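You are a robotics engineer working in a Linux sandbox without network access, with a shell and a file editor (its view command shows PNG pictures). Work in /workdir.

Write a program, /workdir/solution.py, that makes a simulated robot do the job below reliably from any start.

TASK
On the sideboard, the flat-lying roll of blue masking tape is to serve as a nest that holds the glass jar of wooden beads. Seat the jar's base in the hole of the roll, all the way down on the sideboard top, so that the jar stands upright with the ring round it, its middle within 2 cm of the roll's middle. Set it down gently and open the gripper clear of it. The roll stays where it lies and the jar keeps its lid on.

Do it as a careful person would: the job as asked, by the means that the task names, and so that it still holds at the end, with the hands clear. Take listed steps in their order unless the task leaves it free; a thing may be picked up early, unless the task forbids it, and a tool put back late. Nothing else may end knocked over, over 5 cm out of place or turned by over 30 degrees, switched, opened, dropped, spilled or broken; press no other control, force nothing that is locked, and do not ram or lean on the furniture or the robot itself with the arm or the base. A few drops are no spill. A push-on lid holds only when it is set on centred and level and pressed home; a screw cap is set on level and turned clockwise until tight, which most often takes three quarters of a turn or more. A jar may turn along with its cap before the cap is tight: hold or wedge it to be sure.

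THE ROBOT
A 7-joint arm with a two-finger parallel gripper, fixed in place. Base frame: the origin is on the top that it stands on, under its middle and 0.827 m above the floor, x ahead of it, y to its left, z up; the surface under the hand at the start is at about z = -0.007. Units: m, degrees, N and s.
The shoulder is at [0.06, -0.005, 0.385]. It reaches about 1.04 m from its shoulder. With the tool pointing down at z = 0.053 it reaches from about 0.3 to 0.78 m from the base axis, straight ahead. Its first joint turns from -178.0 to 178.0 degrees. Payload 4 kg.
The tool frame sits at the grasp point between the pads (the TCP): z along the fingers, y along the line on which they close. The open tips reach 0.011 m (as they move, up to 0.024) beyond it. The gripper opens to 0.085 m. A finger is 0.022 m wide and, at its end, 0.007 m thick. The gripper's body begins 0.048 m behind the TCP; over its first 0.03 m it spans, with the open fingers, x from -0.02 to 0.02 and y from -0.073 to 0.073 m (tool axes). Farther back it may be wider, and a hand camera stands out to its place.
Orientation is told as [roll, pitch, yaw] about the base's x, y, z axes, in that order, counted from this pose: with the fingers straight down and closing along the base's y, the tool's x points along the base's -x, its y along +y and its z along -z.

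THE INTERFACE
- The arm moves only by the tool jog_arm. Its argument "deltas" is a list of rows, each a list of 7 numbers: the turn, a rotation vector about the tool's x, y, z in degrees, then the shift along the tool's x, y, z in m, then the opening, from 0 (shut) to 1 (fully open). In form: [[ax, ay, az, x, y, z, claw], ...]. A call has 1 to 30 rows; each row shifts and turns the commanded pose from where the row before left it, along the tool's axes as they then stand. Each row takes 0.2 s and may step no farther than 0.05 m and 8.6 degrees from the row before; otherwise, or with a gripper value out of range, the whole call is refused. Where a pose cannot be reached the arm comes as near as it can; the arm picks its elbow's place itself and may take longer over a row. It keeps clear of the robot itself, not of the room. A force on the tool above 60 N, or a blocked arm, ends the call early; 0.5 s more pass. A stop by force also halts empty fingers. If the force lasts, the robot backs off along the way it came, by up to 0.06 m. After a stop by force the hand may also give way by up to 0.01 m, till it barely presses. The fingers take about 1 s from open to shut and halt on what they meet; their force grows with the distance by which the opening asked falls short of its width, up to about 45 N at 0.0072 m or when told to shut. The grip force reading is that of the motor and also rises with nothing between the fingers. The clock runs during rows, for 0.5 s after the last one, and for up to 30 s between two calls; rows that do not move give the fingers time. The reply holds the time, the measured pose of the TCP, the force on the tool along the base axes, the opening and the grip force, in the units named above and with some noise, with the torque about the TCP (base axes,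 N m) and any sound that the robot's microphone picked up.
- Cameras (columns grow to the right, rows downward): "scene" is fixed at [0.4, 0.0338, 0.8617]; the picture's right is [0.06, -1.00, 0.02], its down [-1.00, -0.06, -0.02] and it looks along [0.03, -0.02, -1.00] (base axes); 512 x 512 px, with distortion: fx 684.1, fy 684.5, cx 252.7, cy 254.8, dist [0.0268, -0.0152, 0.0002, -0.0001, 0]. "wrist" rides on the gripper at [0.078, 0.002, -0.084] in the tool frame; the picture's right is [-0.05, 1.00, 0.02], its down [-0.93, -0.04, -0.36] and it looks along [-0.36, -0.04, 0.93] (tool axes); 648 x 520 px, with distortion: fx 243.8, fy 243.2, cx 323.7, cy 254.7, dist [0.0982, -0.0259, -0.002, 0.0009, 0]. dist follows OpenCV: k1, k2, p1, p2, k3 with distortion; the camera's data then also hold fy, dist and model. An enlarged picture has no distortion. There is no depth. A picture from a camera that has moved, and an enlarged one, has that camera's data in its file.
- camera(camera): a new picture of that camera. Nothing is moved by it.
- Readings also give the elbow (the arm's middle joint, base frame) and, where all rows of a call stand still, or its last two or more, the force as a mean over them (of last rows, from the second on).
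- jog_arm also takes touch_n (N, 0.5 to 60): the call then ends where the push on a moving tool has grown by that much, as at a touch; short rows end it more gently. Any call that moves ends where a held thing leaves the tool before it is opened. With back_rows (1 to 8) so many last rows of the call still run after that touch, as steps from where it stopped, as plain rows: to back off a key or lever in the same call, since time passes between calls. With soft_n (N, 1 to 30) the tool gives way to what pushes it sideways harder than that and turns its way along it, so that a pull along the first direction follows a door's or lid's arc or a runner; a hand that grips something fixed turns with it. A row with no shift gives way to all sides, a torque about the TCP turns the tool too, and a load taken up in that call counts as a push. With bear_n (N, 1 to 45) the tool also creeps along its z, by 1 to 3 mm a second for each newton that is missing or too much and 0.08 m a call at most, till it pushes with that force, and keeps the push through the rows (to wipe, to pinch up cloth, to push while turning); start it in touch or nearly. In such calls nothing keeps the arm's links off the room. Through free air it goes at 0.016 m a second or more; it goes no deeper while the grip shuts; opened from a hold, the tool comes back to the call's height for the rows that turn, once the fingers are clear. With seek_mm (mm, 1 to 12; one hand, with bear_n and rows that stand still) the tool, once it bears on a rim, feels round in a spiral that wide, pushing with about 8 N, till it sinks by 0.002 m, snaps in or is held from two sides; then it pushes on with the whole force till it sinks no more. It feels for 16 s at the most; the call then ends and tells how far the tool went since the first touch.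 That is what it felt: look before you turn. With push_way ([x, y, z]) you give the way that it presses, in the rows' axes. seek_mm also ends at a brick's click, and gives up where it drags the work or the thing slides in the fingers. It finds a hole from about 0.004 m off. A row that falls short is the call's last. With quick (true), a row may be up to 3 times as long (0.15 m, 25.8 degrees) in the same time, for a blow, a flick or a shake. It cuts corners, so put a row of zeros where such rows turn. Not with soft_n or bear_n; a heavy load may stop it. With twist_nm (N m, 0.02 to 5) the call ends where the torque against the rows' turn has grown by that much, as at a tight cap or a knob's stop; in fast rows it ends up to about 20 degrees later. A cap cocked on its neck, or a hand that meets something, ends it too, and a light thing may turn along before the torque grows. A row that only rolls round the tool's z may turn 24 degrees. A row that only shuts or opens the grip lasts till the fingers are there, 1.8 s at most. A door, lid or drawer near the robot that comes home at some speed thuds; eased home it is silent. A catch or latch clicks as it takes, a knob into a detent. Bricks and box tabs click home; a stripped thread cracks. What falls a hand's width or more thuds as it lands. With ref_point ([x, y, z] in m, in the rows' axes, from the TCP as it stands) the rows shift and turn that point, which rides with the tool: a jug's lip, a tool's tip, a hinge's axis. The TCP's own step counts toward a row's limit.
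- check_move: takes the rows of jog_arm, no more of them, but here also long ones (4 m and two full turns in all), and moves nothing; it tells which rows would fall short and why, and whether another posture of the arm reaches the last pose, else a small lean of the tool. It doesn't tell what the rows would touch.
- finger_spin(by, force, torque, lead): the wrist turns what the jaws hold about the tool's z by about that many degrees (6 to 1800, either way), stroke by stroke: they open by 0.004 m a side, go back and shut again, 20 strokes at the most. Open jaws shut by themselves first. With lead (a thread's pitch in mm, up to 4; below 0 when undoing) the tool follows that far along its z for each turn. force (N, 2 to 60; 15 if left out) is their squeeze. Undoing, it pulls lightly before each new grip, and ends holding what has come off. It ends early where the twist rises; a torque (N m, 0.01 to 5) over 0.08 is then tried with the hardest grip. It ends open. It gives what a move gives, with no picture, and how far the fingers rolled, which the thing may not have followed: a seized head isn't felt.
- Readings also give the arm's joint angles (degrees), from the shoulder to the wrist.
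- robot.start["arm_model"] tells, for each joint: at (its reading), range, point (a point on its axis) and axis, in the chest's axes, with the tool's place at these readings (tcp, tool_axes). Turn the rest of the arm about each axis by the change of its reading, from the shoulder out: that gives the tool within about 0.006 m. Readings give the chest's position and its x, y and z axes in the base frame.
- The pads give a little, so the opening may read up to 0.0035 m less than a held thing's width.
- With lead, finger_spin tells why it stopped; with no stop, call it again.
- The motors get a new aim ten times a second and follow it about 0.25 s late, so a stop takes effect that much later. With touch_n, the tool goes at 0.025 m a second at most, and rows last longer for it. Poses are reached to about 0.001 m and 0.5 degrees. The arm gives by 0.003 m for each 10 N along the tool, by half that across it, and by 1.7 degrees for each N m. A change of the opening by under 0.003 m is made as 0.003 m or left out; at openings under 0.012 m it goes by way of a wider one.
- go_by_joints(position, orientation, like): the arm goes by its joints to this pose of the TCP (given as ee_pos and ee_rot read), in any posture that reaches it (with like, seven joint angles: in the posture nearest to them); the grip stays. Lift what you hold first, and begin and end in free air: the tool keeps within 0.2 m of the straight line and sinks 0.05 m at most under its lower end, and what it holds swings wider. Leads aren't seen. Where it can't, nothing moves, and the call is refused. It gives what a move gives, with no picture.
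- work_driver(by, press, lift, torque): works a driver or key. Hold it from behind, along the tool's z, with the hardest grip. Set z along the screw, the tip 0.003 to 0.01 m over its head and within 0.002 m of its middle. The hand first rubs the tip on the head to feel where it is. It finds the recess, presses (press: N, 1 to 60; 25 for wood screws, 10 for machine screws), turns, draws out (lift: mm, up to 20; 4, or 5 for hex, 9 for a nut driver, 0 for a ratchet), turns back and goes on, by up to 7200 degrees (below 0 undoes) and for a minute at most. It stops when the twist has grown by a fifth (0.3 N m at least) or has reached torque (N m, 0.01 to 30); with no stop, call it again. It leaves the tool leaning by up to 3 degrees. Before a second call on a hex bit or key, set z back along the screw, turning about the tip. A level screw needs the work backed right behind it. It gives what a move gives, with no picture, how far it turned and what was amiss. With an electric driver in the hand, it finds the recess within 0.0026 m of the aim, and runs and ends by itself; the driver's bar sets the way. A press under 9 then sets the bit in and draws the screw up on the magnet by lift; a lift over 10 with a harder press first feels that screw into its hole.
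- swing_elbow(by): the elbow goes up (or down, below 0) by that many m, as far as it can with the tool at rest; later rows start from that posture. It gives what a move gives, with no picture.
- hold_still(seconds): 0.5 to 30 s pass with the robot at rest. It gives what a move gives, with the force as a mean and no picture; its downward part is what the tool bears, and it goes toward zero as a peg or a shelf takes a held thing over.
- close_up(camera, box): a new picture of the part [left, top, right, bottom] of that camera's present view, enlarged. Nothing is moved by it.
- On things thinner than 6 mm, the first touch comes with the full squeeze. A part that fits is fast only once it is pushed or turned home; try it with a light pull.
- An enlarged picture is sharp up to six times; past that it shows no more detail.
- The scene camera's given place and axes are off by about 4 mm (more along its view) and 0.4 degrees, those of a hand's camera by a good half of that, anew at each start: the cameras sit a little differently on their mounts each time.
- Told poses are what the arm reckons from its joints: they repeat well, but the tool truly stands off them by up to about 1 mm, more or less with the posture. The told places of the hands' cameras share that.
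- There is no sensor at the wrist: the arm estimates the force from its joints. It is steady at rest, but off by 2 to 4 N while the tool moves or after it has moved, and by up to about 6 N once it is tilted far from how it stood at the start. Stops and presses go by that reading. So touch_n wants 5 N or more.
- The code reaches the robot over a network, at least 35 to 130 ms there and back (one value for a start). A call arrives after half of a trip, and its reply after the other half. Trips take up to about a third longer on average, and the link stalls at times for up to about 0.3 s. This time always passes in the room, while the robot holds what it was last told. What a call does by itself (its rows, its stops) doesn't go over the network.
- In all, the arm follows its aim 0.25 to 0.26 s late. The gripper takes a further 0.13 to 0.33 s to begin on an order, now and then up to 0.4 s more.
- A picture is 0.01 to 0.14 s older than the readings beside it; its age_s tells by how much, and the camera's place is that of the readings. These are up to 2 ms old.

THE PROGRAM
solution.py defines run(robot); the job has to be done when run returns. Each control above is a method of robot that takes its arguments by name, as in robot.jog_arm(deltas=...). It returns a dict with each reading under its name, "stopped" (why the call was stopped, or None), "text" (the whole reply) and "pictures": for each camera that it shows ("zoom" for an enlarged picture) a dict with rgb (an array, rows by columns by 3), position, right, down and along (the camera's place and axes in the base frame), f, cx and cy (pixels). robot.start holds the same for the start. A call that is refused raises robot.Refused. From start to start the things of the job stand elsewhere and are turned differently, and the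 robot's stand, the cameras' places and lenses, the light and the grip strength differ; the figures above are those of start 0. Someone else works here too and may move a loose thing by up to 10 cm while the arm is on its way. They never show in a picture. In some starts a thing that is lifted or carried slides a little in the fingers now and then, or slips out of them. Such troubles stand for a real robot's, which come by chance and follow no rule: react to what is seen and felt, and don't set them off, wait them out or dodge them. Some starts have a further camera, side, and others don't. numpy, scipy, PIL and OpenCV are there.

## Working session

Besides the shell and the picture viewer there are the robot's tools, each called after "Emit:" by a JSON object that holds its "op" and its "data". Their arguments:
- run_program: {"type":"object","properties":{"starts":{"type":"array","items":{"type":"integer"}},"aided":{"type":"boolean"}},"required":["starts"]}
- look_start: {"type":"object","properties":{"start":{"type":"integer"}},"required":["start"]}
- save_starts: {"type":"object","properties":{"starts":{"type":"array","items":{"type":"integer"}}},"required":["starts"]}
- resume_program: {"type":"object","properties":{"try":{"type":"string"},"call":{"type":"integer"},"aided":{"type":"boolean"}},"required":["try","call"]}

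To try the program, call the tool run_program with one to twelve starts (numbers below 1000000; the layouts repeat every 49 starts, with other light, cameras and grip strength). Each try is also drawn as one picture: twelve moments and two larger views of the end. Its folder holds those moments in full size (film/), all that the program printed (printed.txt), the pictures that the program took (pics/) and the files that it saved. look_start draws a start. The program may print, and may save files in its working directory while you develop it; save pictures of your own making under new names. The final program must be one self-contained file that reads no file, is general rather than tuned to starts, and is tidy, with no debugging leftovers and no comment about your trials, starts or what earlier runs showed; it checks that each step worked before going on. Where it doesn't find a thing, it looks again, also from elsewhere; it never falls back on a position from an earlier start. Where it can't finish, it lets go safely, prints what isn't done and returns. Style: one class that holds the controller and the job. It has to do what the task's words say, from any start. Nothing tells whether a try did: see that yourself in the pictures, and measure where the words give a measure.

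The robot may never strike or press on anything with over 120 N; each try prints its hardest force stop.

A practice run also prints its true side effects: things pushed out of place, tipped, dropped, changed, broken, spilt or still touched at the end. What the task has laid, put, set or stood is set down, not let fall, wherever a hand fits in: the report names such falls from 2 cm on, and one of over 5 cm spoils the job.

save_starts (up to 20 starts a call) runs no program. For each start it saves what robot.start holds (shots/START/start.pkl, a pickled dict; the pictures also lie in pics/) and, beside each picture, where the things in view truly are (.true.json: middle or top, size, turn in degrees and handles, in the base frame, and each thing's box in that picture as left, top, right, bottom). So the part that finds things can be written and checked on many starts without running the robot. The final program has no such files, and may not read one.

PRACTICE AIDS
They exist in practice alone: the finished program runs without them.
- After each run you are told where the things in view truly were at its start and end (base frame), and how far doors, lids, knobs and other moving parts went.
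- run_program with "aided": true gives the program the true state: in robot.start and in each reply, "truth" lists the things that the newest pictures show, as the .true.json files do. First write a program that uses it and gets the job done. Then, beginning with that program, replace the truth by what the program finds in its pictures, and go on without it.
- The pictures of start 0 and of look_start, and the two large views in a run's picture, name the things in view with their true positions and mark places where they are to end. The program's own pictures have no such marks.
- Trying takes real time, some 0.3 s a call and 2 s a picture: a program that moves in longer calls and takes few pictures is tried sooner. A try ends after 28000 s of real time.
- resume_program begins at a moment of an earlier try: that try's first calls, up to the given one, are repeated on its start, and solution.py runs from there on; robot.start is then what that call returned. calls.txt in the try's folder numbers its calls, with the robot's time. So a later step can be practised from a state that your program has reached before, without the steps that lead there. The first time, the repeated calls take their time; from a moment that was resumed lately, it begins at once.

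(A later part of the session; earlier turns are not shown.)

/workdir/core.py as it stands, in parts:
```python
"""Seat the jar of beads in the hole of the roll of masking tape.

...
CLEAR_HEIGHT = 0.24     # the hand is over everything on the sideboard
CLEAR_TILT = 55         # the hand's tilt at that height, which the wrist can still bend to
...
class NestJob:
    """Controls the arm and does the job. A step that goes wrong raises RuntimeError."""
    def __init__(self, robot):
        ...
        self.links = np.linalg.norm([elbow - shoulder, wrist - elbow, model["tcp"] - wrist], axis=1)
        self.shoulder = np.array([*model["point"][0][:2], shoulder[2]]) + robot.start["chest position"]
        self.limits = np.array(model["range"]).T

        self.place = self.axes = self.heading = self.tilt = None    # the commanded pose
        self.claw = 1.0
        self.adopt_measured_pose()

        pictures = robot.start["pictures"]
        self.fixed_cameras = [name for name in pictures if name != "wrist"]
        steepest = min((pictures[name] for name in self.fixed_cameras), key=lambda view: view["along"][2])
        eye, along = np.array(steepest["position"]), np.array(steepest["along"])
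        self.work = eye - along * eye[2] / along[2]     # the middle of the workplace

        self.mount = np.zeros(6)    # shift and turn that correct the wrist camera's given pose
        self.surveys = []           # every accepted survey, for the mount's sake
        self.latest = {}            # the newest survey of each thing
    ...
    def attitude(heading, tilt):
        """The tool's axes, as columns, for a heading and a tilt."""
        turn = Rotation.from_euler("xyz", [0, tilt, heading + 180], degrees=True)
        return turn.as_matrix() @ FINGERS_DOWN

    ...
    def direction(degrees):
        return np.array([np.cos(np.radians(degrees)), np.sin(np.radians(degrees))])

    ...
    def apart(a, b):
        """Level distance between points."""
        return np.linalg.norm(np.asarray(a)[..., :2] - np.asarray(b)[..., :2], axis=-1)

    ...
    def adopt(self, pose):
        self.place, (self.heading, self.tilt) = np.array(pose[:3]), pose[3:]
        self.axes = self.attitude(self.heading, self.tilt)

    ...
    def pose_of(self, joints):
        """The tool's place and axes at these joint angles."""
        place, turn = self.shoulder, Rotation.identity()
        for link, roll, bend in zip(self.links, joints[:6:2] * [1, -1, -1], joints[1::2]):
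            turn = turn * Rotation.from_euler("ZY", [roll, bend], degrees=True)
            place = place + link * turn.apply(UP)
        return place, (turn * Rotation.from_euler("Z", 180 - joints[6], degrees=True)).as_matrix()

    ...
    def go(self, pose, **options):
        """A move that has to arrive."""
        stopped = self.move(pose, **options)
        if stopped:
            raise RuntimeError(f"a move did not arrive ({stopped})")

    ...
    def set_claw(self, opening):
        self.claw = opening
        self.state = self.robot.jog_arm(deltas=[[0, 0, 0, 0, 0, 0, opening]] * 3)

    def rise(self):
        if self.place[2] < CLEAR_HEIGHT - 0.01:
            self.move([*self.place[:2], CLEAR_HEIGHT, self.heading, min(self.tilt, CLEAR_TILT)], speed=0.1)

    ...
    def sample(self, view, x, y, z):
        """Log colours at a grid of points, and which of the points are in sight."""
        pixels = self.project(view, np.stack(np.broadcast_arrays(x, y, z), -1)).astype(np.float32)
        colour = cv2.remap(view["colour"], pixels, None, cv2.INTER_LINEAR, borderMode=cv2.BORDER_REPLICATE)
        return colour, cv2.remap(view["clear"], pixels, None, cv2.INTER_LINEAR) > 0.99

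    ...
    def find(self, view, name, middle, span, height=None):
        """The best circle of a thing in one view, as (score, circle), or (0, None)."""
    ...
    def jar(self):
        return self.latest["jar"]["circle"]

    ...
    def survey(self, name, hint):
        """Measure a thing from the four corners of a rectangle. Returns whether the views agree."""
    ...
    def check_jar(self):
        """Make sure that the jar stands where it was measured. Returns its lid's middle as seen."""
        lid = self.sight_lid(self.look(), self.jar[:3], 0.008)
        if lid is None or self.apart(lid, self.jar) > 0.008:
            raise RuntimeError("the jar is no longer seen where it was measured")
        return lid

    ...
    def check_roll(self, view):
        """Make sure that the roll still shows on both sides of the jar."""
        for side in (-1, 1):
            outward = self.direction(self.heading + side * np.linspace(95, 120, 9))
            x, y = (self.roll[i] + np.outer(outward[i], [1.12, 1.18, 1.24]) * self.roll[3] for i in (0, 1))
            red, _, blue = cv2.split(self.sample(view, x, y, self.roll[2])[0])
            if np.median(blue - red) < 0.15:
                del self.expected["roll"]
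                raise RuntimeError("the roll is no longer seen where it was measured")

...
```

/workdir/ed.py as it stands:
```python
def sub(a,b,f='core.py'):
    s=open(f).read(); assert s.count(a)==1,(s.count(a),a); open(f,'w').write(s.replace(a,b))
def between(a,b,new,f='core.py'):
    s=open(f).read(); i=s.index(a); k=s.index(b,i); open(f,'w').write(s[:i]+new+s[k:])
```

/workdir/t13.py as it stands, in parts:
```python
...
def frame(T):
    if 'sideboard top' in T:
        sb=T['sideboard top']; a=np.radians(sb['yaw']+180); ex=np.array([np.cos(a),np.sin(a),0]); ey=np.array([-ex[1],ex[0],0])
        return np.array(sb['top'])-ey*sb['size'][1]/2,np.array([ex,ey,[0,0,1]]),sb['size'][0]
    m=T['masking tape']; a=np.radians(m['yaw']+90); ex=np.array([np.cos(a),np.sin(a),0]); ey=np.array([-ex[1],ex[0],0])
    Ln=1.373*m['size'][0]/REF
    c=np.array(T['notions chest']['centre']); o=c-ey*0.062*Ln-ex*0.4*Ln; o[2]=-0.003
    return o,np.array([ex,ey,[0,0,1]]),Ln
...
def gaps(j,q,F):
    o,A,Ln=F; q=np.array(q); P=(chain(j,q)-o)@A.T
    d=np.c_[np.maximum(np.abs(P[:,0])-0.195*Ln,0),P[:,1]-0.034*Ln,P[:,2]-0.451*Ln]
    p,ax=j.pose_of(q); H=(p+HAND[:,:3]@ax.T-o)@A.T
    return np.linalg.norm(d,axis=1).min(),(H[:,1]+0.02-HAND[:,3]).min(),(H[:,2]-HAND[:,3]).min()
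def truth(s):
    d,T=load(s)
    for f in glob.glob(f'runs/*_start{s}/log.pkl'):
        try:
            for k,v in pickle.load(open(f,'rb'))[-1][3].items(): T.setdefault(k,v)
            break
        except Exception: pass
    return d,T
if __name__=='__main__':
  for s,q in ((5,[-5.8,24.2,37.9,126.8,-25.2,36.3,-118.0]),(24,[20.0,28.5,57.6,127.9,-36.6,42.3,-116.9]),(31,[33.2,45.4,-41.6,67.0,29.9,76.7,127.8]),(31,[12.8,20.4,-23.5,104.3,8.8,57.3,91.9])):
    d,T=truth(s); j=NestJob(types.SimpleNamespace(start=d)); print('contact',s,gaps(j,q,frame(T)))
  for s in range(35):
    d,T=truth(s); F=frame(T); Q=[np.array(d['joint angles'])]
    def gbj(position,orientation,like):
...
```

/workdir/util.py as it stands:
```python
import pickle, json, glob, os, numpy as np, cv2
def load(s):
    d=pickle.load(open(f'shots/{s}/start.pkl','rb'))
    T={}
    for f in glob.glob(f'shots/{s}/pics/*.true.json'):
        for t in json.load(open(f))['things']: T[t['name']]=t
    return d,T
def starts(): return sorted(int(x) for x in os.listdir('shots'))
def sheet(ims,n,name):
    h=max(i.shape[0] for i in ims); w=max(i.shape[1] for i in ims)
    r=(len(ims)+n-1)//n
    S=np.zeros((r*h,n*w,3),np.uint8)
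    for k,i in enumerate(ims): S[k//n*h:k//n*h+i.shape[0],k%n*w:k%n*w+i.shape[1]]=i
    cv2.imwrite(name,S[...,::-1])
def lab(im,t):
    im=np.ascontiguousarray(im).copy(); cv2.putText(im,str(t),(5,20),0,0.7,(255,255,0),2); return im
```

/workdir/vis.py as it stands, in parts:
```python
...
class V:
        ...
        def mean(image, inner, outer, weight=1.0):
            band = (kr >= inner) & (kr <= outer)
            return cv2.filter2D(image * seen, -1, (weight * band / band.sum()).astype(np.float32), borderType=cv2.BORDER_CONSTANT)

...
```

```bash
cd /workdir && python - <<'E'
from ed import *
sub('''        if lid is None or self.apart(lid, self.jar) > 0.008:
            raise''','''        ahead_and_across = self.direction(self.heading + np.array([0, 90]))
        if lid is None or np.any(np.abs((lid[:2] - self.jar[:2]) @ ahead_and_across) > [0.012, 0.005]):
            raise''')
sub('np.median(blue - red) < 0.15','np.median(blue - red) < 0.1')
E
```

```text
(no output)
```

Emit:
{"op": "save_starts", "data": {"starts": [49,50,51,52,53,54,55,56,57,58,59,60,61,62,63,64,65,66,67,68]}}

```text
shots/49: start.pkl, pics/000_scene.true.json, pics/000_wrist.true.json, pics/000_side.true.json
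shots/50: start.pkl, pics/000_scene.true.json, pics/000_wrist.true.json, pics/000_side.true.json
shots/51: start.pkl, pics/000_scene.true.json, pics/000_wrist.true.json, pics/000_side.true.json
shots/52: start.pkl, pics/000_scene.true.json, pics/000_wrist.true.json, pics/000_side.true.json
shots/53: start.pkl, pics/000_scene.true.json, pics/000_wrist.true.json, pics/000_side.true.json
shots/54: start.pkl, pics/000_scene.true.json, pics/000_wrist.true.json, pics/000_side.true.json
shots/55: start.pkl, pics/000_scene.true.json, pics/000_wrist.true.json
shots/56: start.pkl, pics/000_scene.true.json, pics/000_wrist.true.json, pics/000_side.true.json
shots/57: start.pkl, pics/000_scene.true.json, pics/000_wrist.true.json
shots/58: start.pkl, pics/000_scene.true.json, pics/000_wrist.true.json, pics/000_side.true.json
shots/59: start.pkl, pics/000_scene.true.json, pics/000_wrist.true.json
shots/60: start.pkl, pics/000_scene.true.json, pics/000_wrist.true.json
shots/61: start.pkl, pics/000_scene.true.json, pics/000_wrist.true.json
shots/62: start.pkl, pics/000_scene.true.json, pics/000_wrist.true.json
shots/63: start.pkl, pics/000_scene.true.json, pics/000_wrist.true.json, pics/000_side.true.json
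shots/64: start.pkl, pics/000_scene.true.json, pics/000_wrist.true.json
shots/65: start.pkl, pics/000_scene.true.json, pics/000_wrist.true.json, pics/000_side.true.json
shots/66: start.pkl, pics/000_scene.true.json, pics/000_wrist.true.json
shots/67: start.pkl, pics/000_scene.true.json, pics/000_wrist.true.json, pics/000_side.true.json
shots/68: start.pkl, pics/000_scene.true.json, pics/000_wrist.true.json
```

Emit:
{"op": "save_starts", "data": {"starts": [69,70,71,72,73,74,75,76,77,78,79,80,81,82,83,98,99,104,105,108]}}

```text
shots/69: start.pkl, pics/000_scene.true.json, pics/000_wrist.true.json, pics/000_side.true.json
shots/70: start.pkl, pics/000_scene.true.json, pics/000_wrist.true.json
shots/71: start.pkl, pics/000_scene.true.json, pics/000_wrist.true.json, pics/000_side.true.json
shots/72: start.pkl, pics/000_scene.true.json, pics/000_wrist.true.json
shots/73: start.pkl, pics/000_scene.true.json, pics/000_wrist.true.json, pics/000_side.true.json
shots/74: start.pkl, pics/000_scene.true.json, pics/000_wrist.true.json, pics/000_side.true.json
shots/75: start.pkl, pics/000_scene.true.json, pics/000_wrist.true.json
shots/76: start.pkl, pics/000_scene.true.json, pics/000_wrist.true.json
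shots/77: start.pkl, pics/000_scene.true.json, pics/000_wrist.true.json
shots/78: start.pkl, pics/000_scene.true.json, pics/000_wrist.true.json
shots/79: start.pkl, pics/000_scene.true.json, pics/000_wrist.true.json, pics/000_side.true.json
shots/80: start.pkl, pics/000_scene.true.json, pics/000_wrist.true.json, pics/000_side.true.json
shots/81: start.pkl, pics/000_scene.true.json, pics/000_wrist.true.json
shots/82: start.pkl, pics/000_scene.true.json, pics/000_wrist.true.json, pics/000_side.true.json
shots/83: start.pkl, pics/000_scene.true.json, pics/000_wrist.true.json
shots/98: start.pkl, pics/000_scene.true.json, pics/000_wrist.true.json
shots/99: start.pkl, pics/000_scene.true.json, pics/000_wrist.true.json, pics/000_side.true.json
shots/104: start.pkl, pics/000_scene.true.json, pics/000_wrist.true.json
shots/105: start.pkl, pics/000_scene.true.json, pics/000_wrist.true.json, pics/000_side.true.json
shots/108: start.pkl, pics/000_scene.true.json, pics/000_wrist.true.json
```

```bash
cd /workdir && cat > t16.py <<'E'
from util import *
from core import *
from t13 import truth
import types,sys
from multiprocessing import Pool
def one(s):
    d,T=load(s)
    for k,v in truth(s%49)[1].items(): T.setdefault(k,v)
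    j=NestJob(types.SimpleNamespace(start=d)); R=T['masking tape']; Ld=T['lid']
    roll=np.array([*R['centre'][:2],R['centre'][2]+R['size'][2]/2,R['size'][0]/2/1.38]); j.latest['roll']={'circle':roll}
    lid=np.array([*Ld['centre'][:2],Ld['centre'][2]+0.006]); out=f'{s:3d} '
    for c,v in zip(d['pictures'],j.first_views):
        out+=f'| {c[:2]} '
        for n,p in (('roll',roll),('jar',lid)):
            o=j.direction(np.arange(0,360,10)); rr=np.array([1.15,1.2,1.25])*roll[3] if n=='roll' else np.array([.005,.012,.02])
            col,seen=j.sample(v,p[0]+np.outer(o[0],rr),p[1]+np.outer(o[1],rr),p[2]); m=np.median(col.reshape(-1,3),0)
            sc,ci=j.find(v,n,j.work,0.55); e=j.apart(ci,p)*1e3 if ci is not None else 0
            out+=f"{n[0]} {sc:.2f}{'!' if e>40 else ' '}"+((f'({m[2]-m[0]:+.2f}) ' if n=='roll' else f'({m[0]-m[2]:+.2f},{m[1]-m[2]:+.2f}) ') if seen.mean()>.8 else ('(     ) ' if n=='roll' else '(           ) '))
    return out
if __name__=='__main__':
    with Pool(4) as p:
        for r in p.imap(one,[s for s in starts() if s>=49]): print(r)
E
OMP_NUM_THREADS=1 python t16.py; sed -i 's/for s in range(35):/for s in [s for s in starts() if s>=49]:/; s/    d,T=truth(s); F=frame(T); Q=/    d,T=truth(s); T={**truth(s%49)[1],**T}; F=frame(T); Q=/' t13.py; python t13.py | tail -40 | awk '{gsub(/[][]/," "); if ($7<$3-0.001 && $7<0.13 || $8<0.06&&$8<$4-0.001 || $13<0.13 || $14<0.09 || $18<0.09) print}'
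```

```text
 49 | sc r 0.98 (+0.38) j 0.88 (+0.80,+0.48) | wr r 0.99 (+0.83) j 0.81 (+0.80,+0.50) | si r 0.99 (+0.80) j 0.87 (+0.80,+0.56) 
 50 | sc r 0.74 (+0.53) j 0.59!(+0.55,+0.34) | wr r 0.24 (     ) j 0.96 (+0.49,+0.35) | si r 0.96 (+0.58) j 0.91 (+0.62,+0.40) 
 51 | sc r 0.88 (+0.42) j 0.92 (+0.59,+0.39) | wr r 0.72 (     ) j 0.84 (+0.62,+0.42) | si r 0.99 (+0.78) j 0.74 (+0.62,+0.47) 
 52 | sc r 0.97 (+0.43) j 0.83 (+0.54,+0.36) | wr r 0.00 (     ) j 0.95 (+0.72,+0.38) | si r 0.44 (-0.06) j 0.88 (+0.61,+0.38) 
 53 | sc r 0.71 (     ) j 0.63 (+0.80,+0.48) | wr r 0.50 (     ) j 0.39!(           ) | si r 0.94 (+0.56) j 0.91 (+0.87,+0.59) 
 54 | sc r 0.89 (+0.40) j 0.83 (+0.54,+0.41) | wr r 0.95 (+0.45) j 0.35 (+0.53,+0.37) | si r 0.97 (+0.69) j 0.95 (+0.61,+0.44) 
 55 | sc r 0.95 (+0.36) j 0.89 (+0.59,+0.40) | wr r 0.00 (     ) j 0.40!(           ) 
 56 | sc r 0.85 (+0.85) j 0.74 (+0.61,+0.48) | wr r 0.42 (     ) j 0.31!(           ) | si r 0.98 (+0.72) j 0.88 (+0.64,+0.46) 
 57 | sc r 0.99 (+0.62) j 0.77 (+0.42,+0.24) | wr r 0.49 (     ) j 0.84 (+0.38,+0.24) 
 58 | sc r 0.78 (+0.70) j 0.63 (+0.64,+0.61) | wr r 0.97 (+0.51) j 0.31!(           ) | si r 0.92 (+0.67) j 0.90 (+0.80,+0.57) 
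 59 | sc r 0.99 (+0.59) j 0.89 (+0.60,+0.48) | wr r 0.84 (     ) j 0.90 (+0.32,+0.19) 
 60 | sc r 0.97 (+0.57) j 0.84 (+0.79,+0.59) | wr r 0.85 (+0.40) j 0.82 (+0.67,+0.47) 
 61 | sc r 0.99 (+0.70) j 0.89 (+0.59,+0.45) | wr r 0.00 (     ) j 0.26!(           ) 
 62 | sc r 0.94 (+0.49) j 0.77 (+0.73,+0.44) | wr r 0.38 (     ) j 0.85 (+0.63,+0.42) 
 63 | sc r 0.98 (-0.32) j 0.94 (+0.98,+0.78) | wr r 0.96 (+0.73) j 0.96 (+0.72,+0.59) | si r 0.94 (+0.55) j 0.82 (+0.67,+0.53) 
 64 | sc r 1.00 (+0.70) j 0.79 (+0.49,+0.38) | wr r 0.98 (+0.63) j 0.39!(           ) 
 65 | sc r 0.83 (     ) j 0.50 (+0.48,+0.41) | wr r 0.99 (+0.64) j 0.37!(           ) | si r 1.00 (+0.81) j 0.95 (+0.48,+0.44) 
 66 | sc r 0.98 (+0.58) j 0.97 (+0.88,+0.54) | wr r 0.75 (+0.33) j 0.93 (+0.80,+0.53) 
 67 | sc r 0.62 (+0.62) j 0.55 (+0.54,+0.36) | wr r 0.00 (     ) j 0.43!(           ) | si r 0.96 (+0.63) j 0.92 (+0.58,+0.42) 
 68 | sc r 0.99 (+0.63) j 0.93 (+0.50,+0.33) | wr r 0.00 (     ) j 0.61 (+0.42,+0.23) 
 69 | sc r 0.98 (+0.79) j 0.94 (+0.57,+0.40) | wr r 0.00 (     ) j 0.46 (+0.51,+0.36) | si r 0.98 (+0.88) j 0.81 (+0.61,+0.49) 
 70 | sc r 0.99 (+0.55) j 0.95 (+0.48,+0.36) | wr r 0.00 (     ) j 0.00 (           ) 
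 71 | sc r 1.00 (-0.13) j 0.96 (+0.60,+0.43) | wr r 0.54 (     ) j 0.87 (+0.54,+0.44) | si r 0.97 (+0.81) j 0.82 (+0.48,+0.32) 
 72 | sc r 0.69 (+0.61) j 0.96 (+0.58,+0.39) | wr r 0.69 (+0.33) j 0.87 (+0.80,+0.51) 
 73 | sc r 0.97 (+0.41) j 0.94 (+0.82,+0.56) | wr r 0.98 (+0.70) j 0.94 (+0.71,+0.50) | si r 0.99 (+1.01) j 0.95 (+0.80,+0.58) 
 74 | sc r 0.96 (+0.64) j 0.86 (+0.65,+0.42) | wr r 0.00 (     ) j 0.34!(           ) | si r 0.96 (+0.61) j 0.84 (+0.66,+0.37) 
 75 | sc r 0.96 (+0.86) j 0.95 (+0.75,+0.60) | wr r 0.21 (     ) j 0.00 (           ) 
 76 | sc r 0.51 (+0.09) j 0.94 (+0.44,+0.42) | wr r 0.77 (+0.39) j 0.35!(           ) 
 77 | sc r 0.97 (+0.62) j 0.91 (+0.76,+0.55) | wr r 0.88 (+0.68) j 0.32!(           ) 
 78 | sc r 0.96 (+0.75) j 0.95 (+0.51,+0.25) | wr r 0.48 (     ) j 0.90 (+0.59,+0.41) 
 79 | sc r 0.83 (+0.86) j 0.63 (+0.70,+0.53) | wr r 0.00 (     ) j 0.32!(           ) | si r 0.99 (+0.77) j 0.96 (+0.65,+0.52) 
 80 | sc r 0.75 (     ) j 0.66 (+0.69,+0.46) | wr r 0.88 (+0.78) j 0.31!(           ) | si r 0.96 (+0.65) j 0.91 (+0.74,+0.47) 
 81 | sc r 0.96 (+0.51) j 0.88 (+0.67,+0.38) | wr r 0.38 (     ) j 0.34!(           ) 
 82 | sc r 0.62 (+0.51) j 0.89 (+0.66,+0.54) | wr r 0.99 (+0.54) j 0.33!(           ) | si r 0.99 (+0.82) j 0.93 (+0.81,+0.61) 
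 83 | sc r 0.99 (+0.25) j 0.92 (+0.45,+0.25) | wr r 0.39 (     ) j 0.35!(           ) 
 98 | sc r 1.00 (+0.75) j 0.97 (+0.48,+0.35) | wr r 0.95 (+1.03) j 0.41!(           ) 
 99 | sc r 0.84 (+0.77) j 0.76 (+0.58,+0.42) | wr r 0.00 (     ) j 0.95 (+0.75,+0.56) | si r 0.94 (+0.62) j 0.92 (+0.67,+0.51) 
104 | sc r 0.97 (+0.37) j 0.91 (+0.49,+0.34) | wr r 0.00 (     ) j 0.89 (+0.49,+0.33) 
105 | sc r 0.80 (+0.34) j 0.79 (+0.57,+0.34) | wr r 0.00 (     ) j 0.38!(           ) | si r 0.96 (+0.58) j 0.90 (+0.62,+0.45) 
108 | sc r 0.99 (+0.75) j 0.91 (+0.53,+0.43) | wr r 0.80 (     ) j 0.94 (+0.41,+0.28) 
75 start  0.038 0.    0.18   swing   0.038 -0.03   0.18   dj7 0 survey  0.123 0.128 0.236  lookouts  0.161 0.1   0.296 
```

```bash
cd /workdir && python t13.py | tail -40 | cut -c1-130 && python - <<'E'
from util import *
ims=[]
for s in (75,59):
    d,T=load(s); print(s,d['ee_pos'],d['ee_rot'],d['joint angles'],d['elbow'],T.get('sideboard top'),T['bead jar']['centre'])
    for c,p in d['pictures'].items(): ims.append(lab(cv2.resize(p['rgb'],(520,int(520*p['rgb'].shape[0]/p['rgb'].shape[1]))),f'{s} {c}'))
sheet(ims,2,'pics/a.png')
for s in starts():
    d,T=load(s)
    if s>48 and d['ee_pos'][2]<0.23: print(s,d['ee_pos'],d['joint angles'])
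E
```

```text
49 start [0.287 0.47  0.298] swing [0.287 0.418 0.293] dj7 0 survey [0.206 0.181 0.294] lookouts [0.258 0.254 0.294]
50 start [0.257 0.445 0.277] swing [0.257 0.393 0.272] dj7 0 survey [0.223 0.205 0.281] lookouts [0.265 0.393 0.292]
51 start [0.07  0.022 0.316] swing [0.07  0.022 0.311] dj7 0 survey [0.236 0.24  0.295] lookouts [0.244 0.312 0.295]
52 start [0.242 0.409 0.233] swing [0.242 0.295 0.222] dj7 0 survey [0.222 0.172 0.238] lookouts [0.264 0.306 0.288]
53 start [0.179 0.151 0.313] swing [0.179 0.151 0.293] dj7 0 survey [0.263 0.256 0.291] lookouts [0.28  0.334 0.291]
54 start [0.246 0.172 0.21 ] swing [0.217 0.172 0.198] dj7 0 survey [0.181 0.169 0.235] lookouts [0.202 0.334 0.295]
55 start [0.078 0.007 0.191] swing [0.078 0.007 0.191] dj7 0 survey [0.227 0.192 0.232] lookouts [0.241 0.256 0.292]
56 start [0.294 0.491 0.222] swing [0.291 0.425 0.222] dj7 0 survey [0.241 0.3   0.232] lookouts [0.251 0.376 0.292]
57 start [0.174 0.209 0.206] swing [0.172 0.179 0.206] dj7 0 survey [0.171 0.162 0.236] lookouts [0.178 0.205 0.296]
58 start [0.291 0.255 0.265] swing [0.209 0.183 0.247] dj7 0 survey [0.209 0.165 0.259] lookouts [0.232 0.215 0.292]
59 start [0.159 0.308 0.256] swing [0.159 0.308 0.236] dj7 0 survey [0.214 0.185 0.262] lookouts [0.273 0.362 0.289]
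60 start [0.172 0.349 0.307] swing [0.172 0.31  0.283] dj7 0 survey [0.228 0.213 0.29 ] lookouts [0.252 0.335 0.29 ]
61 start [0.067 0.013 0.19 ] swing [0.067 0.013 0.19 ] dj7 0 survey [0.235 0.276 0.235] lookouts [0.246 0.353 0.295]
62 start [0.224 0.399 0.274] swing [0.224 0.262 0.269] dj7 0 survey [0.205 0.182 0.277] lookouts [0.229 0.299 0.288]
63 start [0.16  0.104 0.281] swing [0.16  0.104 0.267] dj7 0 survey [0.167 0.108 0.277] lookouts [0.194 0.155 0.292]
64 start [0.179 0.072 0.257] swing [0.179 0.072 0.24 ] dj7 0 survey [0.276 0.273 0.251] lookouts [0.286 0.341 0.291]
65 start [0.156 0.075 0.311] swing [0.156 0.075 0.296] dj7 0 survey [0.183 0.144 0.295] lookouts [0.194 0.19  0.295]
66 start [0.166 0.103 0.32 ] swing [0.166 0.103 0.301] dj7 0 survey [0.136 0.114 0.287] lookouts [0.189 0.178 0.287]
67 start [0.134 0.05  0.265] swing [0.134 0.05  0.249] dj7 0 survey [0.19  0.146 0.26 ] lookouts [0.205 0.21  0.294]
68 start [0.102 0.05  0.211] swing [0.102 0.05  0.211] dj7 0 survey [0.22  0.181 0.232] lookouts [0.251 0.25  0.292]
69 start [0.238 0.568 0.261] swing [0.222 0.414 0.261] dj7 0 survey [0.183 0.181 0.262] lookouts [0.202 0.325 0.288]
70 start [0.3   0.494 0.307] swing [0.255 0.223 0.306] dj7 0 survey [0.241 0.216 0.288] lookouts [0.258 0.29  0.288]
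71 start [0.045 0.032 0.314] swing [0.045 0.032 0.313] dj7 0 survey [0.211 0.169 0.288] lookouts [0.226 0.241 0.288]
72 start [0.097 0.225 0.299] swing [0.097 0.196 0.27 ] dj7 0 survey [0.205 0.187 0.295] lookouts [0.22  0.215 0.295]
73 start [0.096 0.022 0.333] swing [0.096 0.022 0.327] dj7 0 survey [0.175 0.17  0.29 ] lookouts [0.181 0.232 0.29 ]
74 start [0.056 0.012 0.186] swing [0.056 0.012 0.186] dj7 0 survey [0.164 0.13  0.236] lookouts [0.197 0.159 0.296]
75 start [0.038 0.    0.18 ] swing [ 0.038 -0.03   0.18 ] dj7 0 survey [0.123 0.128 0.236] lookouts [0.161 0.1   0.296]
76 start [0.281 0.201 0.236] swing [0.248 0.201 0.218] dj7 0 survey [0.193 0.182 0.236] lookouts [0.248 0.241 0.296]
77 start [0.295 0.602 0.237] swing [0.276 0.4   0.237] dj7 0 survey [0.232 0.197 0.237] lookouts [0.25  0.344 0.288]
78 start [0.249 0.445 0.291] swing [0.249 0.301 0.282] dj7 0 survey [0.233 0.198 0.293] lookouts [0.258 0.329 0.293]
79 start [0.077 0.012 0.189] swing [0.077 0.012 0.189] dj7 0 survey [0.241 0.204 0.232] lookouts [0.295 0.33  0.292]
80 start [0.241 0.502 0.21 ] swing [0.187 0.258 0.21 ] dj7 0 survey [0.152 0.194 0.228] lookouts [0.154 0.281 0.286]
81 start [0.21  0.567 0.244] swing [0.165 0.215 0.243] dj7 0 survey [0.165 0.212 0.246] lookouts [0.153 0.244 0.287]
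82 start [0.266 0.214 0.211] swing [0.24  0.214 0.198] dj7 0 survey [0.231 0.192 0.231] lookouts [0.247 0.265 0.291]
83 start [0.305 0.624 0.312] swing [0.269 0.401 0.312] dj7 0 survey [0.207 0.189 0.29 ] lookouts [0.257 0.364 0.29 ]
98 start [0.342 0.623 0.233] swing [0.215 0.198 0.233] dj7 0 survey [0.206 0.181 0.234] lookouts [0.241 0.223 0.294]
99 start [0.317 0.605 0.281] swing [0.3   0.484 0.281] dj7 0 survey [0.223 0.205 0.282] lookouts [0.265 0.393 0.292]
104 start [0.307 0.55  0.236] swing [0.272 0.362 0.236] dj7 0 survey [0.241 0.274 0.237] lookouts [0.251 0.346 0.292]
105 start [0.072 0.018 0.213] swing [0.072 0.018 0.213] dj7 0 survey [0.239 0.22  0.232] lookouts [0.248 0.299 0.292]
108 start [0.204 0.338 0.267] swing [0.204 0.286 0.256] dj7 0 survey [0.214 0.185 0.271] lookouts [0.266 0.328 0.289]
75 [0.3068, -0.2181, 0.182] [0.0, 0.0, 0.0] [-21.1, 26.2, 26.9, 126.9, 157.5, -31.4, 65.1] [0.2339, -0.0729, 0.7609] {'name': 'sideboard top', 'top': [0.142, -0.067, -0.009], 'size': [1.233, 0.376], 'yaw': 174.0} [0.296, 0.076, 0.043]
59 [0.5367, 0.0841, 0.2735] [0.1, 0.1, -0.1] [-20.9, 41.9, -53.4, 89.2, 35.5, 67.2, 140.2] [0.3161, -0.106, 0.7009] None [0.621, 0.11, 0.057]
54 [0.5457, -0.0397, 0.209] [26.0, 44.6, 51.5, 95.8, -39.6, 59.6, -141.4]
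55 [0.4154, -0.1962, 0.1959] [-11.0, 31.0, 25.4, 112.0, -19.6, 41.1, -131.8]
57 [0.4051, 0.3519, 0.2103] [42.4, 37.0, -4.8, 93.0, 3.8, 50.2, 131.4]
61 [0.3342, -0.1727, 0.1938] [-19.4, 22.9, 16.8, 126.9, -12.6, 31.7, -134.4]
68 [0.4485, -0.2046, 0.2165] [-13.4, 31.5, 21.1, 104.4, -15.0, 46.9, -138.0]
74 [0.334, -0.1734, 0.1887] [-19.5, 23.8, 16.8, 127.1, -13.2, 30.7, -133.7]
75 [0.3068, -0.2181, 0.182] [-21.1, 26.2, 26.9, 126.9, 157.5, -31.4, 65.1]
79 [0.2756, -0.2569, 0.1962] [-47.2, 23.2, 4.0, 124.4, -3.0, 32.4, -126.6]
80 [0.0551, 0.502, 0.2236] [85.4, 37.1, -8.0, 90.2, 6.0, 53.1, 84.6]
82 [0.5144, -0.0218, 0.2134] [30.4, 41.1, 52.8, 102.2, -38.8, 56.8, -141.7]
105 [0.3247, -0.1904, 0.2206] [-26.7, 19.1, 11.6, 124.5, -6.3, 36.9, -137.3]
```

View /workdir/pics/a.png

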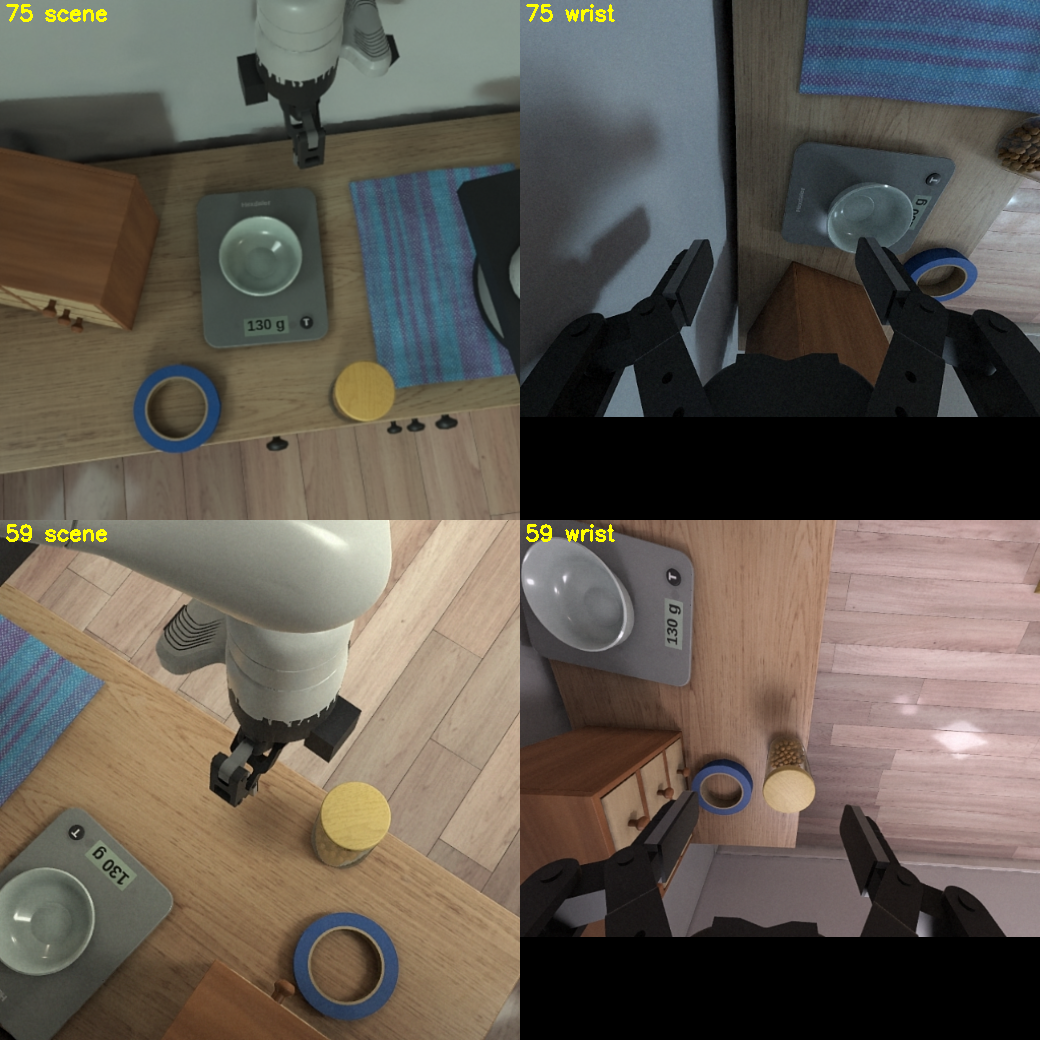

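Emit:
{"op": "save_starts", "data": {"starts": [124,173,222,271,320,369,418,467,516,565,127,176,225,274,323,372,421,470,519,568]}}

```text
shots/124: start.pkl, pics/000_scene.true.json, pics/000_wrist.true.json, pics/000_side.true.json
shots/173: start.pkl, pics/000_scene.true.json, pics/000_wrist.true.json, pics/000_side.true.json
shots/222: start.pkl, pics/000_scene.true.json, pics/000_wrist.true.json, pics/000_side.true.json
shots/271: start.pkl, pics/000_scene.true.json, pics/000_wrist.true.json
shots/320: start.pkl, pics/000_scene.true.json, pics/000_wrist.true.json, pics/000_side.true.json
shots/369: start.pkl, pics/000_scene.true.json, pics/000_wrist.true.json
shots/418: start.pkl, pics/000_scene.true.json, pics/000_wrist.true.json
shots/467: start.pkl, pics/000_scene.true.json, pics/000_wrist.true.json, pics/000_side.true.json
shots/516: start.pkl, pics/000_scene.true.json, pics/000_wrist.true.json, pics/000_side.true.json
shots/565: start.pkl, pics/000_scene.true.json, pics/000_wrist.true.json, pics/000_side.true.json
shots/127: start.pkl, pics/000_scene.true.json, pics/000_wrist.true.json, pics/000_side.true.json
shots/176: start.pkl, pics/000_scene.true.json, pics/000_wrist.true.json, pics/000_side.true.json
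shots/225: start.pkl, pics/000_scene.true.json, pics/000_wrist.true.json, pics/000_side.true.json
shots/274: start.pkl, pics/000_scene.true.json, pics/000_wrist.true.json, pics/000_side.true.json
shots/323: start.pkl, pics/000_scene.true.json, pics/000_wrist.true.json
shots/372: start.pkl, pics/000_scene.true.json, pics/000_wrist.true.json, pics/000_side.true.json
shots/421: start.pkl, pics/000_scene.true.json, pics/000_wrist.true.json, pics/000_side.true.json
shots/470: start.pkl, pics/000_scene.true.json, pics/000_wrist.true.json, pics/000_side.true.json
shots/519: start.pkl, pics/000_scene.true.json, pics/000_wrist.true.json
shots/568: start.pkl, pics/000_scene.true.json, pics/000_wrist.true.json
```

Emit:
{"op": "save_starts", "data": {"starts": [118,167,216,265,314,122,171,220,269,318,126,175,224,273,322,103,152,201,250,299]}}

```text
shots/118: start.pkl, pics/000_scene.true.json, pics/000_wrist.true.json
shots/167: start.pkl, pics/000_scene.true.json, pics/000_wrist.true.json, pics/000_side.true.json
shots/216: start.pkl, pics/000_scene.true.json, pics/000_wrist.true.json, pics/000_side.true.json
shots/265: start.pkl, pics/000_scene.true.json, pics/000_wrist.true.json, pics/000_side.true.json
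shots/314: start.pkl, pics/000_scene.true.json, pics/000_wrist.true.json, pics/000_side.true.json
shots/122: start.pkl, pics/000_scene.true.json, pics/000_wrist.true.json, pics/000_side.true.json
shots/171: start.pkl, pics/000_scene.true.json, pics/000_wrist.true.json
shots/220: start.pkl, pics/000_scene.true.json, pics/000_wrist.true.json, pics/000_side.true.json
shots/269: start.pkl, pics/000_scene.true.json, pics/000_wrist.true.json, pics/000_side.true.json
shots/318: start.pkl, pics/000_scene.true.json, pics/000_wrist.true.json
shots/126: start.pkl, pics/000_scene.true.json, pics/000_wrist.true.json, pics/000_side.true.json
shots/175: start.pkl, pics/000_scene.true.json, pics/000_wrist.true.json
shots/224: start.pkl, pics/000_scene.true.json, pics/000_wrist.true.json
shots/273: start.pkl, pics/000_scene.true.json, pics/000_wrist.true.json, pics/000_side.true.json
shots/322: start.pkl, pics/000_scene.true.json, pics/000_wrist.true.json, pics/000_side.true.json
shots/103: start.pkl, pics/000_scene.true.json, pics/000_wrist.true.json
shots/152: start.pkl, pics/000_scene.true.json, pics/000_wrist.true.json
shots/201: start.pkl, pics/000_scene.true.json, pics/000_wrist.true.json, pics/000_side.true.json
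shots/250: start.pkl, pics/000_scene.true.json, pics/000_wrist.true.json, pics/000_side.true.json
shots/299: start.pkl, pics/000_scene.true.json, pics/000_wrist.true.json, pics/000_side.true.json
```

Emit:
{"op": "save_starts", "data": {"starts": [106,155,204,253,302,119,168,217,266,315,129,178,227,276,325,130,179,228,277,326]}}

```text
shots/106: start.pkl, pics/000_scene.true.json, pics/000_wrist.true.json
shots/155: start.pkl, pics/000_scene.true.json, pics/000_wrist.true.json
shots/204: start.pkl, pics/000_scene.true.json, pics/000_wrist.true.json, pics/000_side.true.json
shots/253: start.pkl, pics/000_scene.true.json, pics/000_wrist.true.json, pics/000_side.true.json
shots/302: start.pkl, pics/000_scene.true.json, pics/000_wrist.true.json
shots/119: start.pkl, pics/000_scene.true.json, pics/000_wrist.true.json
shots/168: start.pkl, pics/000_scene.true.json, pics/000_wrist.true.json, pics/000_side.true.json
shots/217: start.pkl, pics/000_scene.true.json, pics/000_wrist.true.json
shots/266: start.pkl, pics/000_scene.true.json, pics/000_wrist.true.json, pics/000_side.true.json
shots/315: start.pkl, pics/000_scene.true.json, pics/000_wrist.true.json
shots/129: start.pkl, pics/000_scene.true.json, pics/000_wrist.true.json, pics/000_side.true.json
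shots/178: start.pkl, pics/000_scene.true.json, pics/000_wrist.true.json, pics/000_side.true.json
shots/227: start.pkl, pics/000_scene.true.json, pics/000_wrist.true.json, pics/000_side.true.json
shots/276: start.pkl, pics/000_scene.true.json, pics/000_wrist.true.json, pics/000_side.true.json
shots/325: start.pkl, pics/000_scene.true.json, pics/000_wrist.true.json, pics/000_side.true.json
shots/130: start.pkl, pics/000_scene.true.json, pics/000_wrist.true.json, pics/000_side.true.json
shots/179: start.pkl, pics/000_scene.true.json, pics/000_wrist.true.json, pics/000_side.true.json
shots/228: start.pkl, pics/000_scene.true.json, pics/000_wrist.true.json, pics/000_side.true.json
shots/277: start.pkl, pics/000_scene.true.json, pics/000_wrist.true.json, pics/000_side.true.json
shots/326: start.pkl, pics/000_scene.true.json, pics/000_wrist.true.json, pics/000_side.true.json
```

```bash
cd /workdir && python - <<'E'
from util import *
from t13 import *
Q=[]
for s in starts():
    d,T=load(s); q=np.array(d['joint angles']); Q.append([*q,*d['ee_pos']])
    if q[1]<0 or q[5]<0 or abs(q[2])>65 or abs(q[4])>60 or np.abs(d['ee_rot']).max()>1 or d['ee_pos'][2]<0.185: print(s,d['ee_pos'],d['ee_rot'],q)
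print(len(Q),np.min(Q,0),np.max(Q,0))
def ray(p,u,v):
    k=p['rgb'].shape[1]/520
    K=np.array([[p['f'],0,p['cx']],[0,p.get('fy',p['f']),p['cy']],[0,0,1]])
    x,y=cv2.undistortPoints(np.array([[[u*k,v*k]]]),K,np.array(p.get('dist',np.zeros(5))))[0,0]
    return np.array(p['position']),x*np.array(p['right'])+y*np.array(p['down'])+np.array(p['along'])
for s,px in ((5,(200,35)),(24,(150,38))):
    d,T=load(s); e,r=ray(d['pictures']['side'],*px); print(s,e+r*(-0.78-e[2])/r[2])
E
python t13.py | tail -60 | awk '{gsub(/[][]/," "); if ($7<$3-0.001 && $7<0.13 || $8<0.06&&$8<$4-0.001 || $13<0.12 || $14<0.08 || $18<0.07) print}'
```

```text
72 [0.4957, 0.0553, 0.3111] [0.1, 0.0, 0.0] [-32.5  39.1 -66.3  94.4  37.3  71.8 138.6]
75 [0.3068, -0.2181, 0.182] [0.0, 0.0, 0.0] [-21.1  26.2  26.9 126.9 157.5 -31.4  65.1]
175 [0.6331, -0.0208, 0.1236] [0.0, 0.0, -0.1] [  17.6   57.5   38.5   79.   -38.8   57.  -150.9]
227 [0.3657, 0.0889, 0.2605] [0.0, 0.0, 0.0] [  66.5   73.8  120.3  123.6  -58.9  104.4 -114.4]
276 [0.36, 0.1107, 0.2281] [0.0, -0.1, 0.1] [  75.9   42.4   86.1  126.4  -50.    61.6 -141.6]
299 [0.633, 0.0246, 0.1236] [0.0, 0.0, 0.0] [-23.3  66.6 -56.   76.7  56.4  65.9 141.3]
135 [-104.9      8.     -66.3     71.8    -58.9    -31.4   -155.5     -0.125   -0.532    0.124] [ 99.5    73.8   120.3   128.6   157.5   104.4   151.9     0.633   0.509   0.341]
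5 [ 1.656  0.388 -0.78 ]
24 [ 1.544  0.803 -0.78 ]
227 start  0.048 0.011 0.259  swing   0.048 -0.053  0.188  dj7 0 survey  0.113 0.068 0.248  lookouts  0.133 0.108 0.286 
```

```bash
cd /workdir && python - <<'E'
from ed import *
between('''    def swing_in(self):''','''    def set_claw(self, opening):''','')
between('''    def rise(self):''','''    # -------------------------------------------------------------- pictures''','''    def rise(self, height=CLEAR_HEIGHT):
        if self.place[2] < height - 0.005:
            self.move([*self.place[:2], height, self.heading, min(self.tilt, CLEAR_TILT)], speed=0.1)

    def swing_in(self):
        """Bring the hand in from the side, so that it neither goes high nor turns close to the wall."""
        # Tall things stand far out. Close in, the forearm may be just under a fitting on the wall.
        reach = self.apart(self.place, self.shoulder)
        self.rise(np.interp(reach, [0.36, 0.46], [0.175, CLEAR_HEIGHT]))
        bearing, middle = self.bearing(self.place), self.bearing(self.work)
        turn = np.clip(bearing, middle + 5, middle + 30) - bearing
        spot = self.shoulder[:2] + reach * self.direction(bearing + turn)
        self.go([*spot, max(self.place[2], CLEAR_HEIGHT), self.heading + turn], speed=0.1)

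''')
E
cat > t17.py <<'E'
from t13 import *
def swivel_ik(j,pose,q0):
    ax=j.attitude(*pose[3:])
    def f(q):
        p,a=j.pose_of(q); return np.r_[(p-pose[:3])*1e3,Rotation.from_matrix(a.T@ax).as_rotvec(degrees=True)*3,(q-q0)*0.01]
    return least_squares(f,q0).x
rows=[]
for s in starts():
    d,T=load(s); T={**truth(s%49)[1],**T} if 'masking tape' not in T or 'sideboard top' not in T or 'notions chest' not in T else T; F=frame(T); Q=[np.array(d['joint angles'])]
    def gbj(position,orientation,like):
        Q.append(np.array(like)); return {'ee_pos':position,'ee_rot':orientation,'joint angles':like,'stopped':None}
    j=NestJob(types.SimpleNamespace(start=d,go_by_joints=gbj))
    def move(pose,**k):
        st=np.array([*j.place,j.heading,j.tilt]); g=np.array([*pose,*st[len(pose):]])
        for p in np.linspace(st,g,6)[1:]: Q.append(swivel_ik(j,p,Q[-1]))
        j.adopt(g); j.state={**j.state,'joint angles':Q[-1]}
    j.move=move; j.swing_in(); n=len(Q)
    j.look=lambda:None; j.find=lambda *a:(0,None)
    for k,nm in (('masking tape','roll'),('bead jar','jar')):
        if k in T: j.survey(nm,np.array(T[k]['centre']))
    G=[np.array([gaps(j,q,F) for q in np.linspace(a,b,8)]).min(0) for a,b in zip(Q,Q[1:])]
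    a,b,c=np.array(gaps(j,Q[0],F)),np.min(G[:n-1],0),np.min(G[n-1:],0)
    if b[0]<min(a[0]-.001,.13) or b[1]<min(a[1]-.001,.06) or c[0]<.12 or c[1]<.09 or c[2]<.215 or s in (75,175,227,276,299): print(s,'start',a,'swing',b,np.round(Q[n-1]).astype(int),'survey',c)
E
python t17.py
```

```text
9 start [ 0.07  -0.003  0.189] swing [ 0.066 -0.003  0.189] [  -9   26   -8  107    5   47 -140] survey [0.249 0.221 0.232]
55 start [0.078 0.007 0.191] swing [0.075 0.006 0.19 ] [  19   26   17  109  -10   47 -142] survey [0.241 0.234 0.232]
68 start [0.102 0.05  0.211] swing [0.099 0.05  0.21 ] [   9   29   14  102   -9   50 -144] survey [0.22  0.196 0.232]
72 start [0.097 0.225 0.299] swing [0.097 0.225 0.299] [-34  37 -67  96  36  72 138] survey [0.101 0.187 0.272]
75 start [0.038 0.    0.18 ] swing [0.038 0.    0.18 ] [  3  18  23 122 169 -42  53] survey [0.151 0.138 0.236]
175 start [0.299 0.266 0.118] swing [0.295 0.266 0.118] [  22   50   42   72  -33   70 -156] survey [0.233 0.198 0.228]
227 start [0.048 0.011 0.259] swing [0.048 0.011 0.248] [  90   79  121  122  -63  109 -112] survey [0.133 0.055 0.178]
276 start [0.077 0.019 0.225] swing [0.077 0.019 0.218] [ 109   42   84  124  -49   62 -144] survey [0.152 0.157 0.201]
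299 start [0.082 0.247 0.109] swing [0.069 0.244 0.109] [-10  57 -64  72  50  79 145] survey [0.156 0.169 0.219]
```

```bash
cd /workdir && cat core.py shim.py > solution.py
```

```text
(no output)
```

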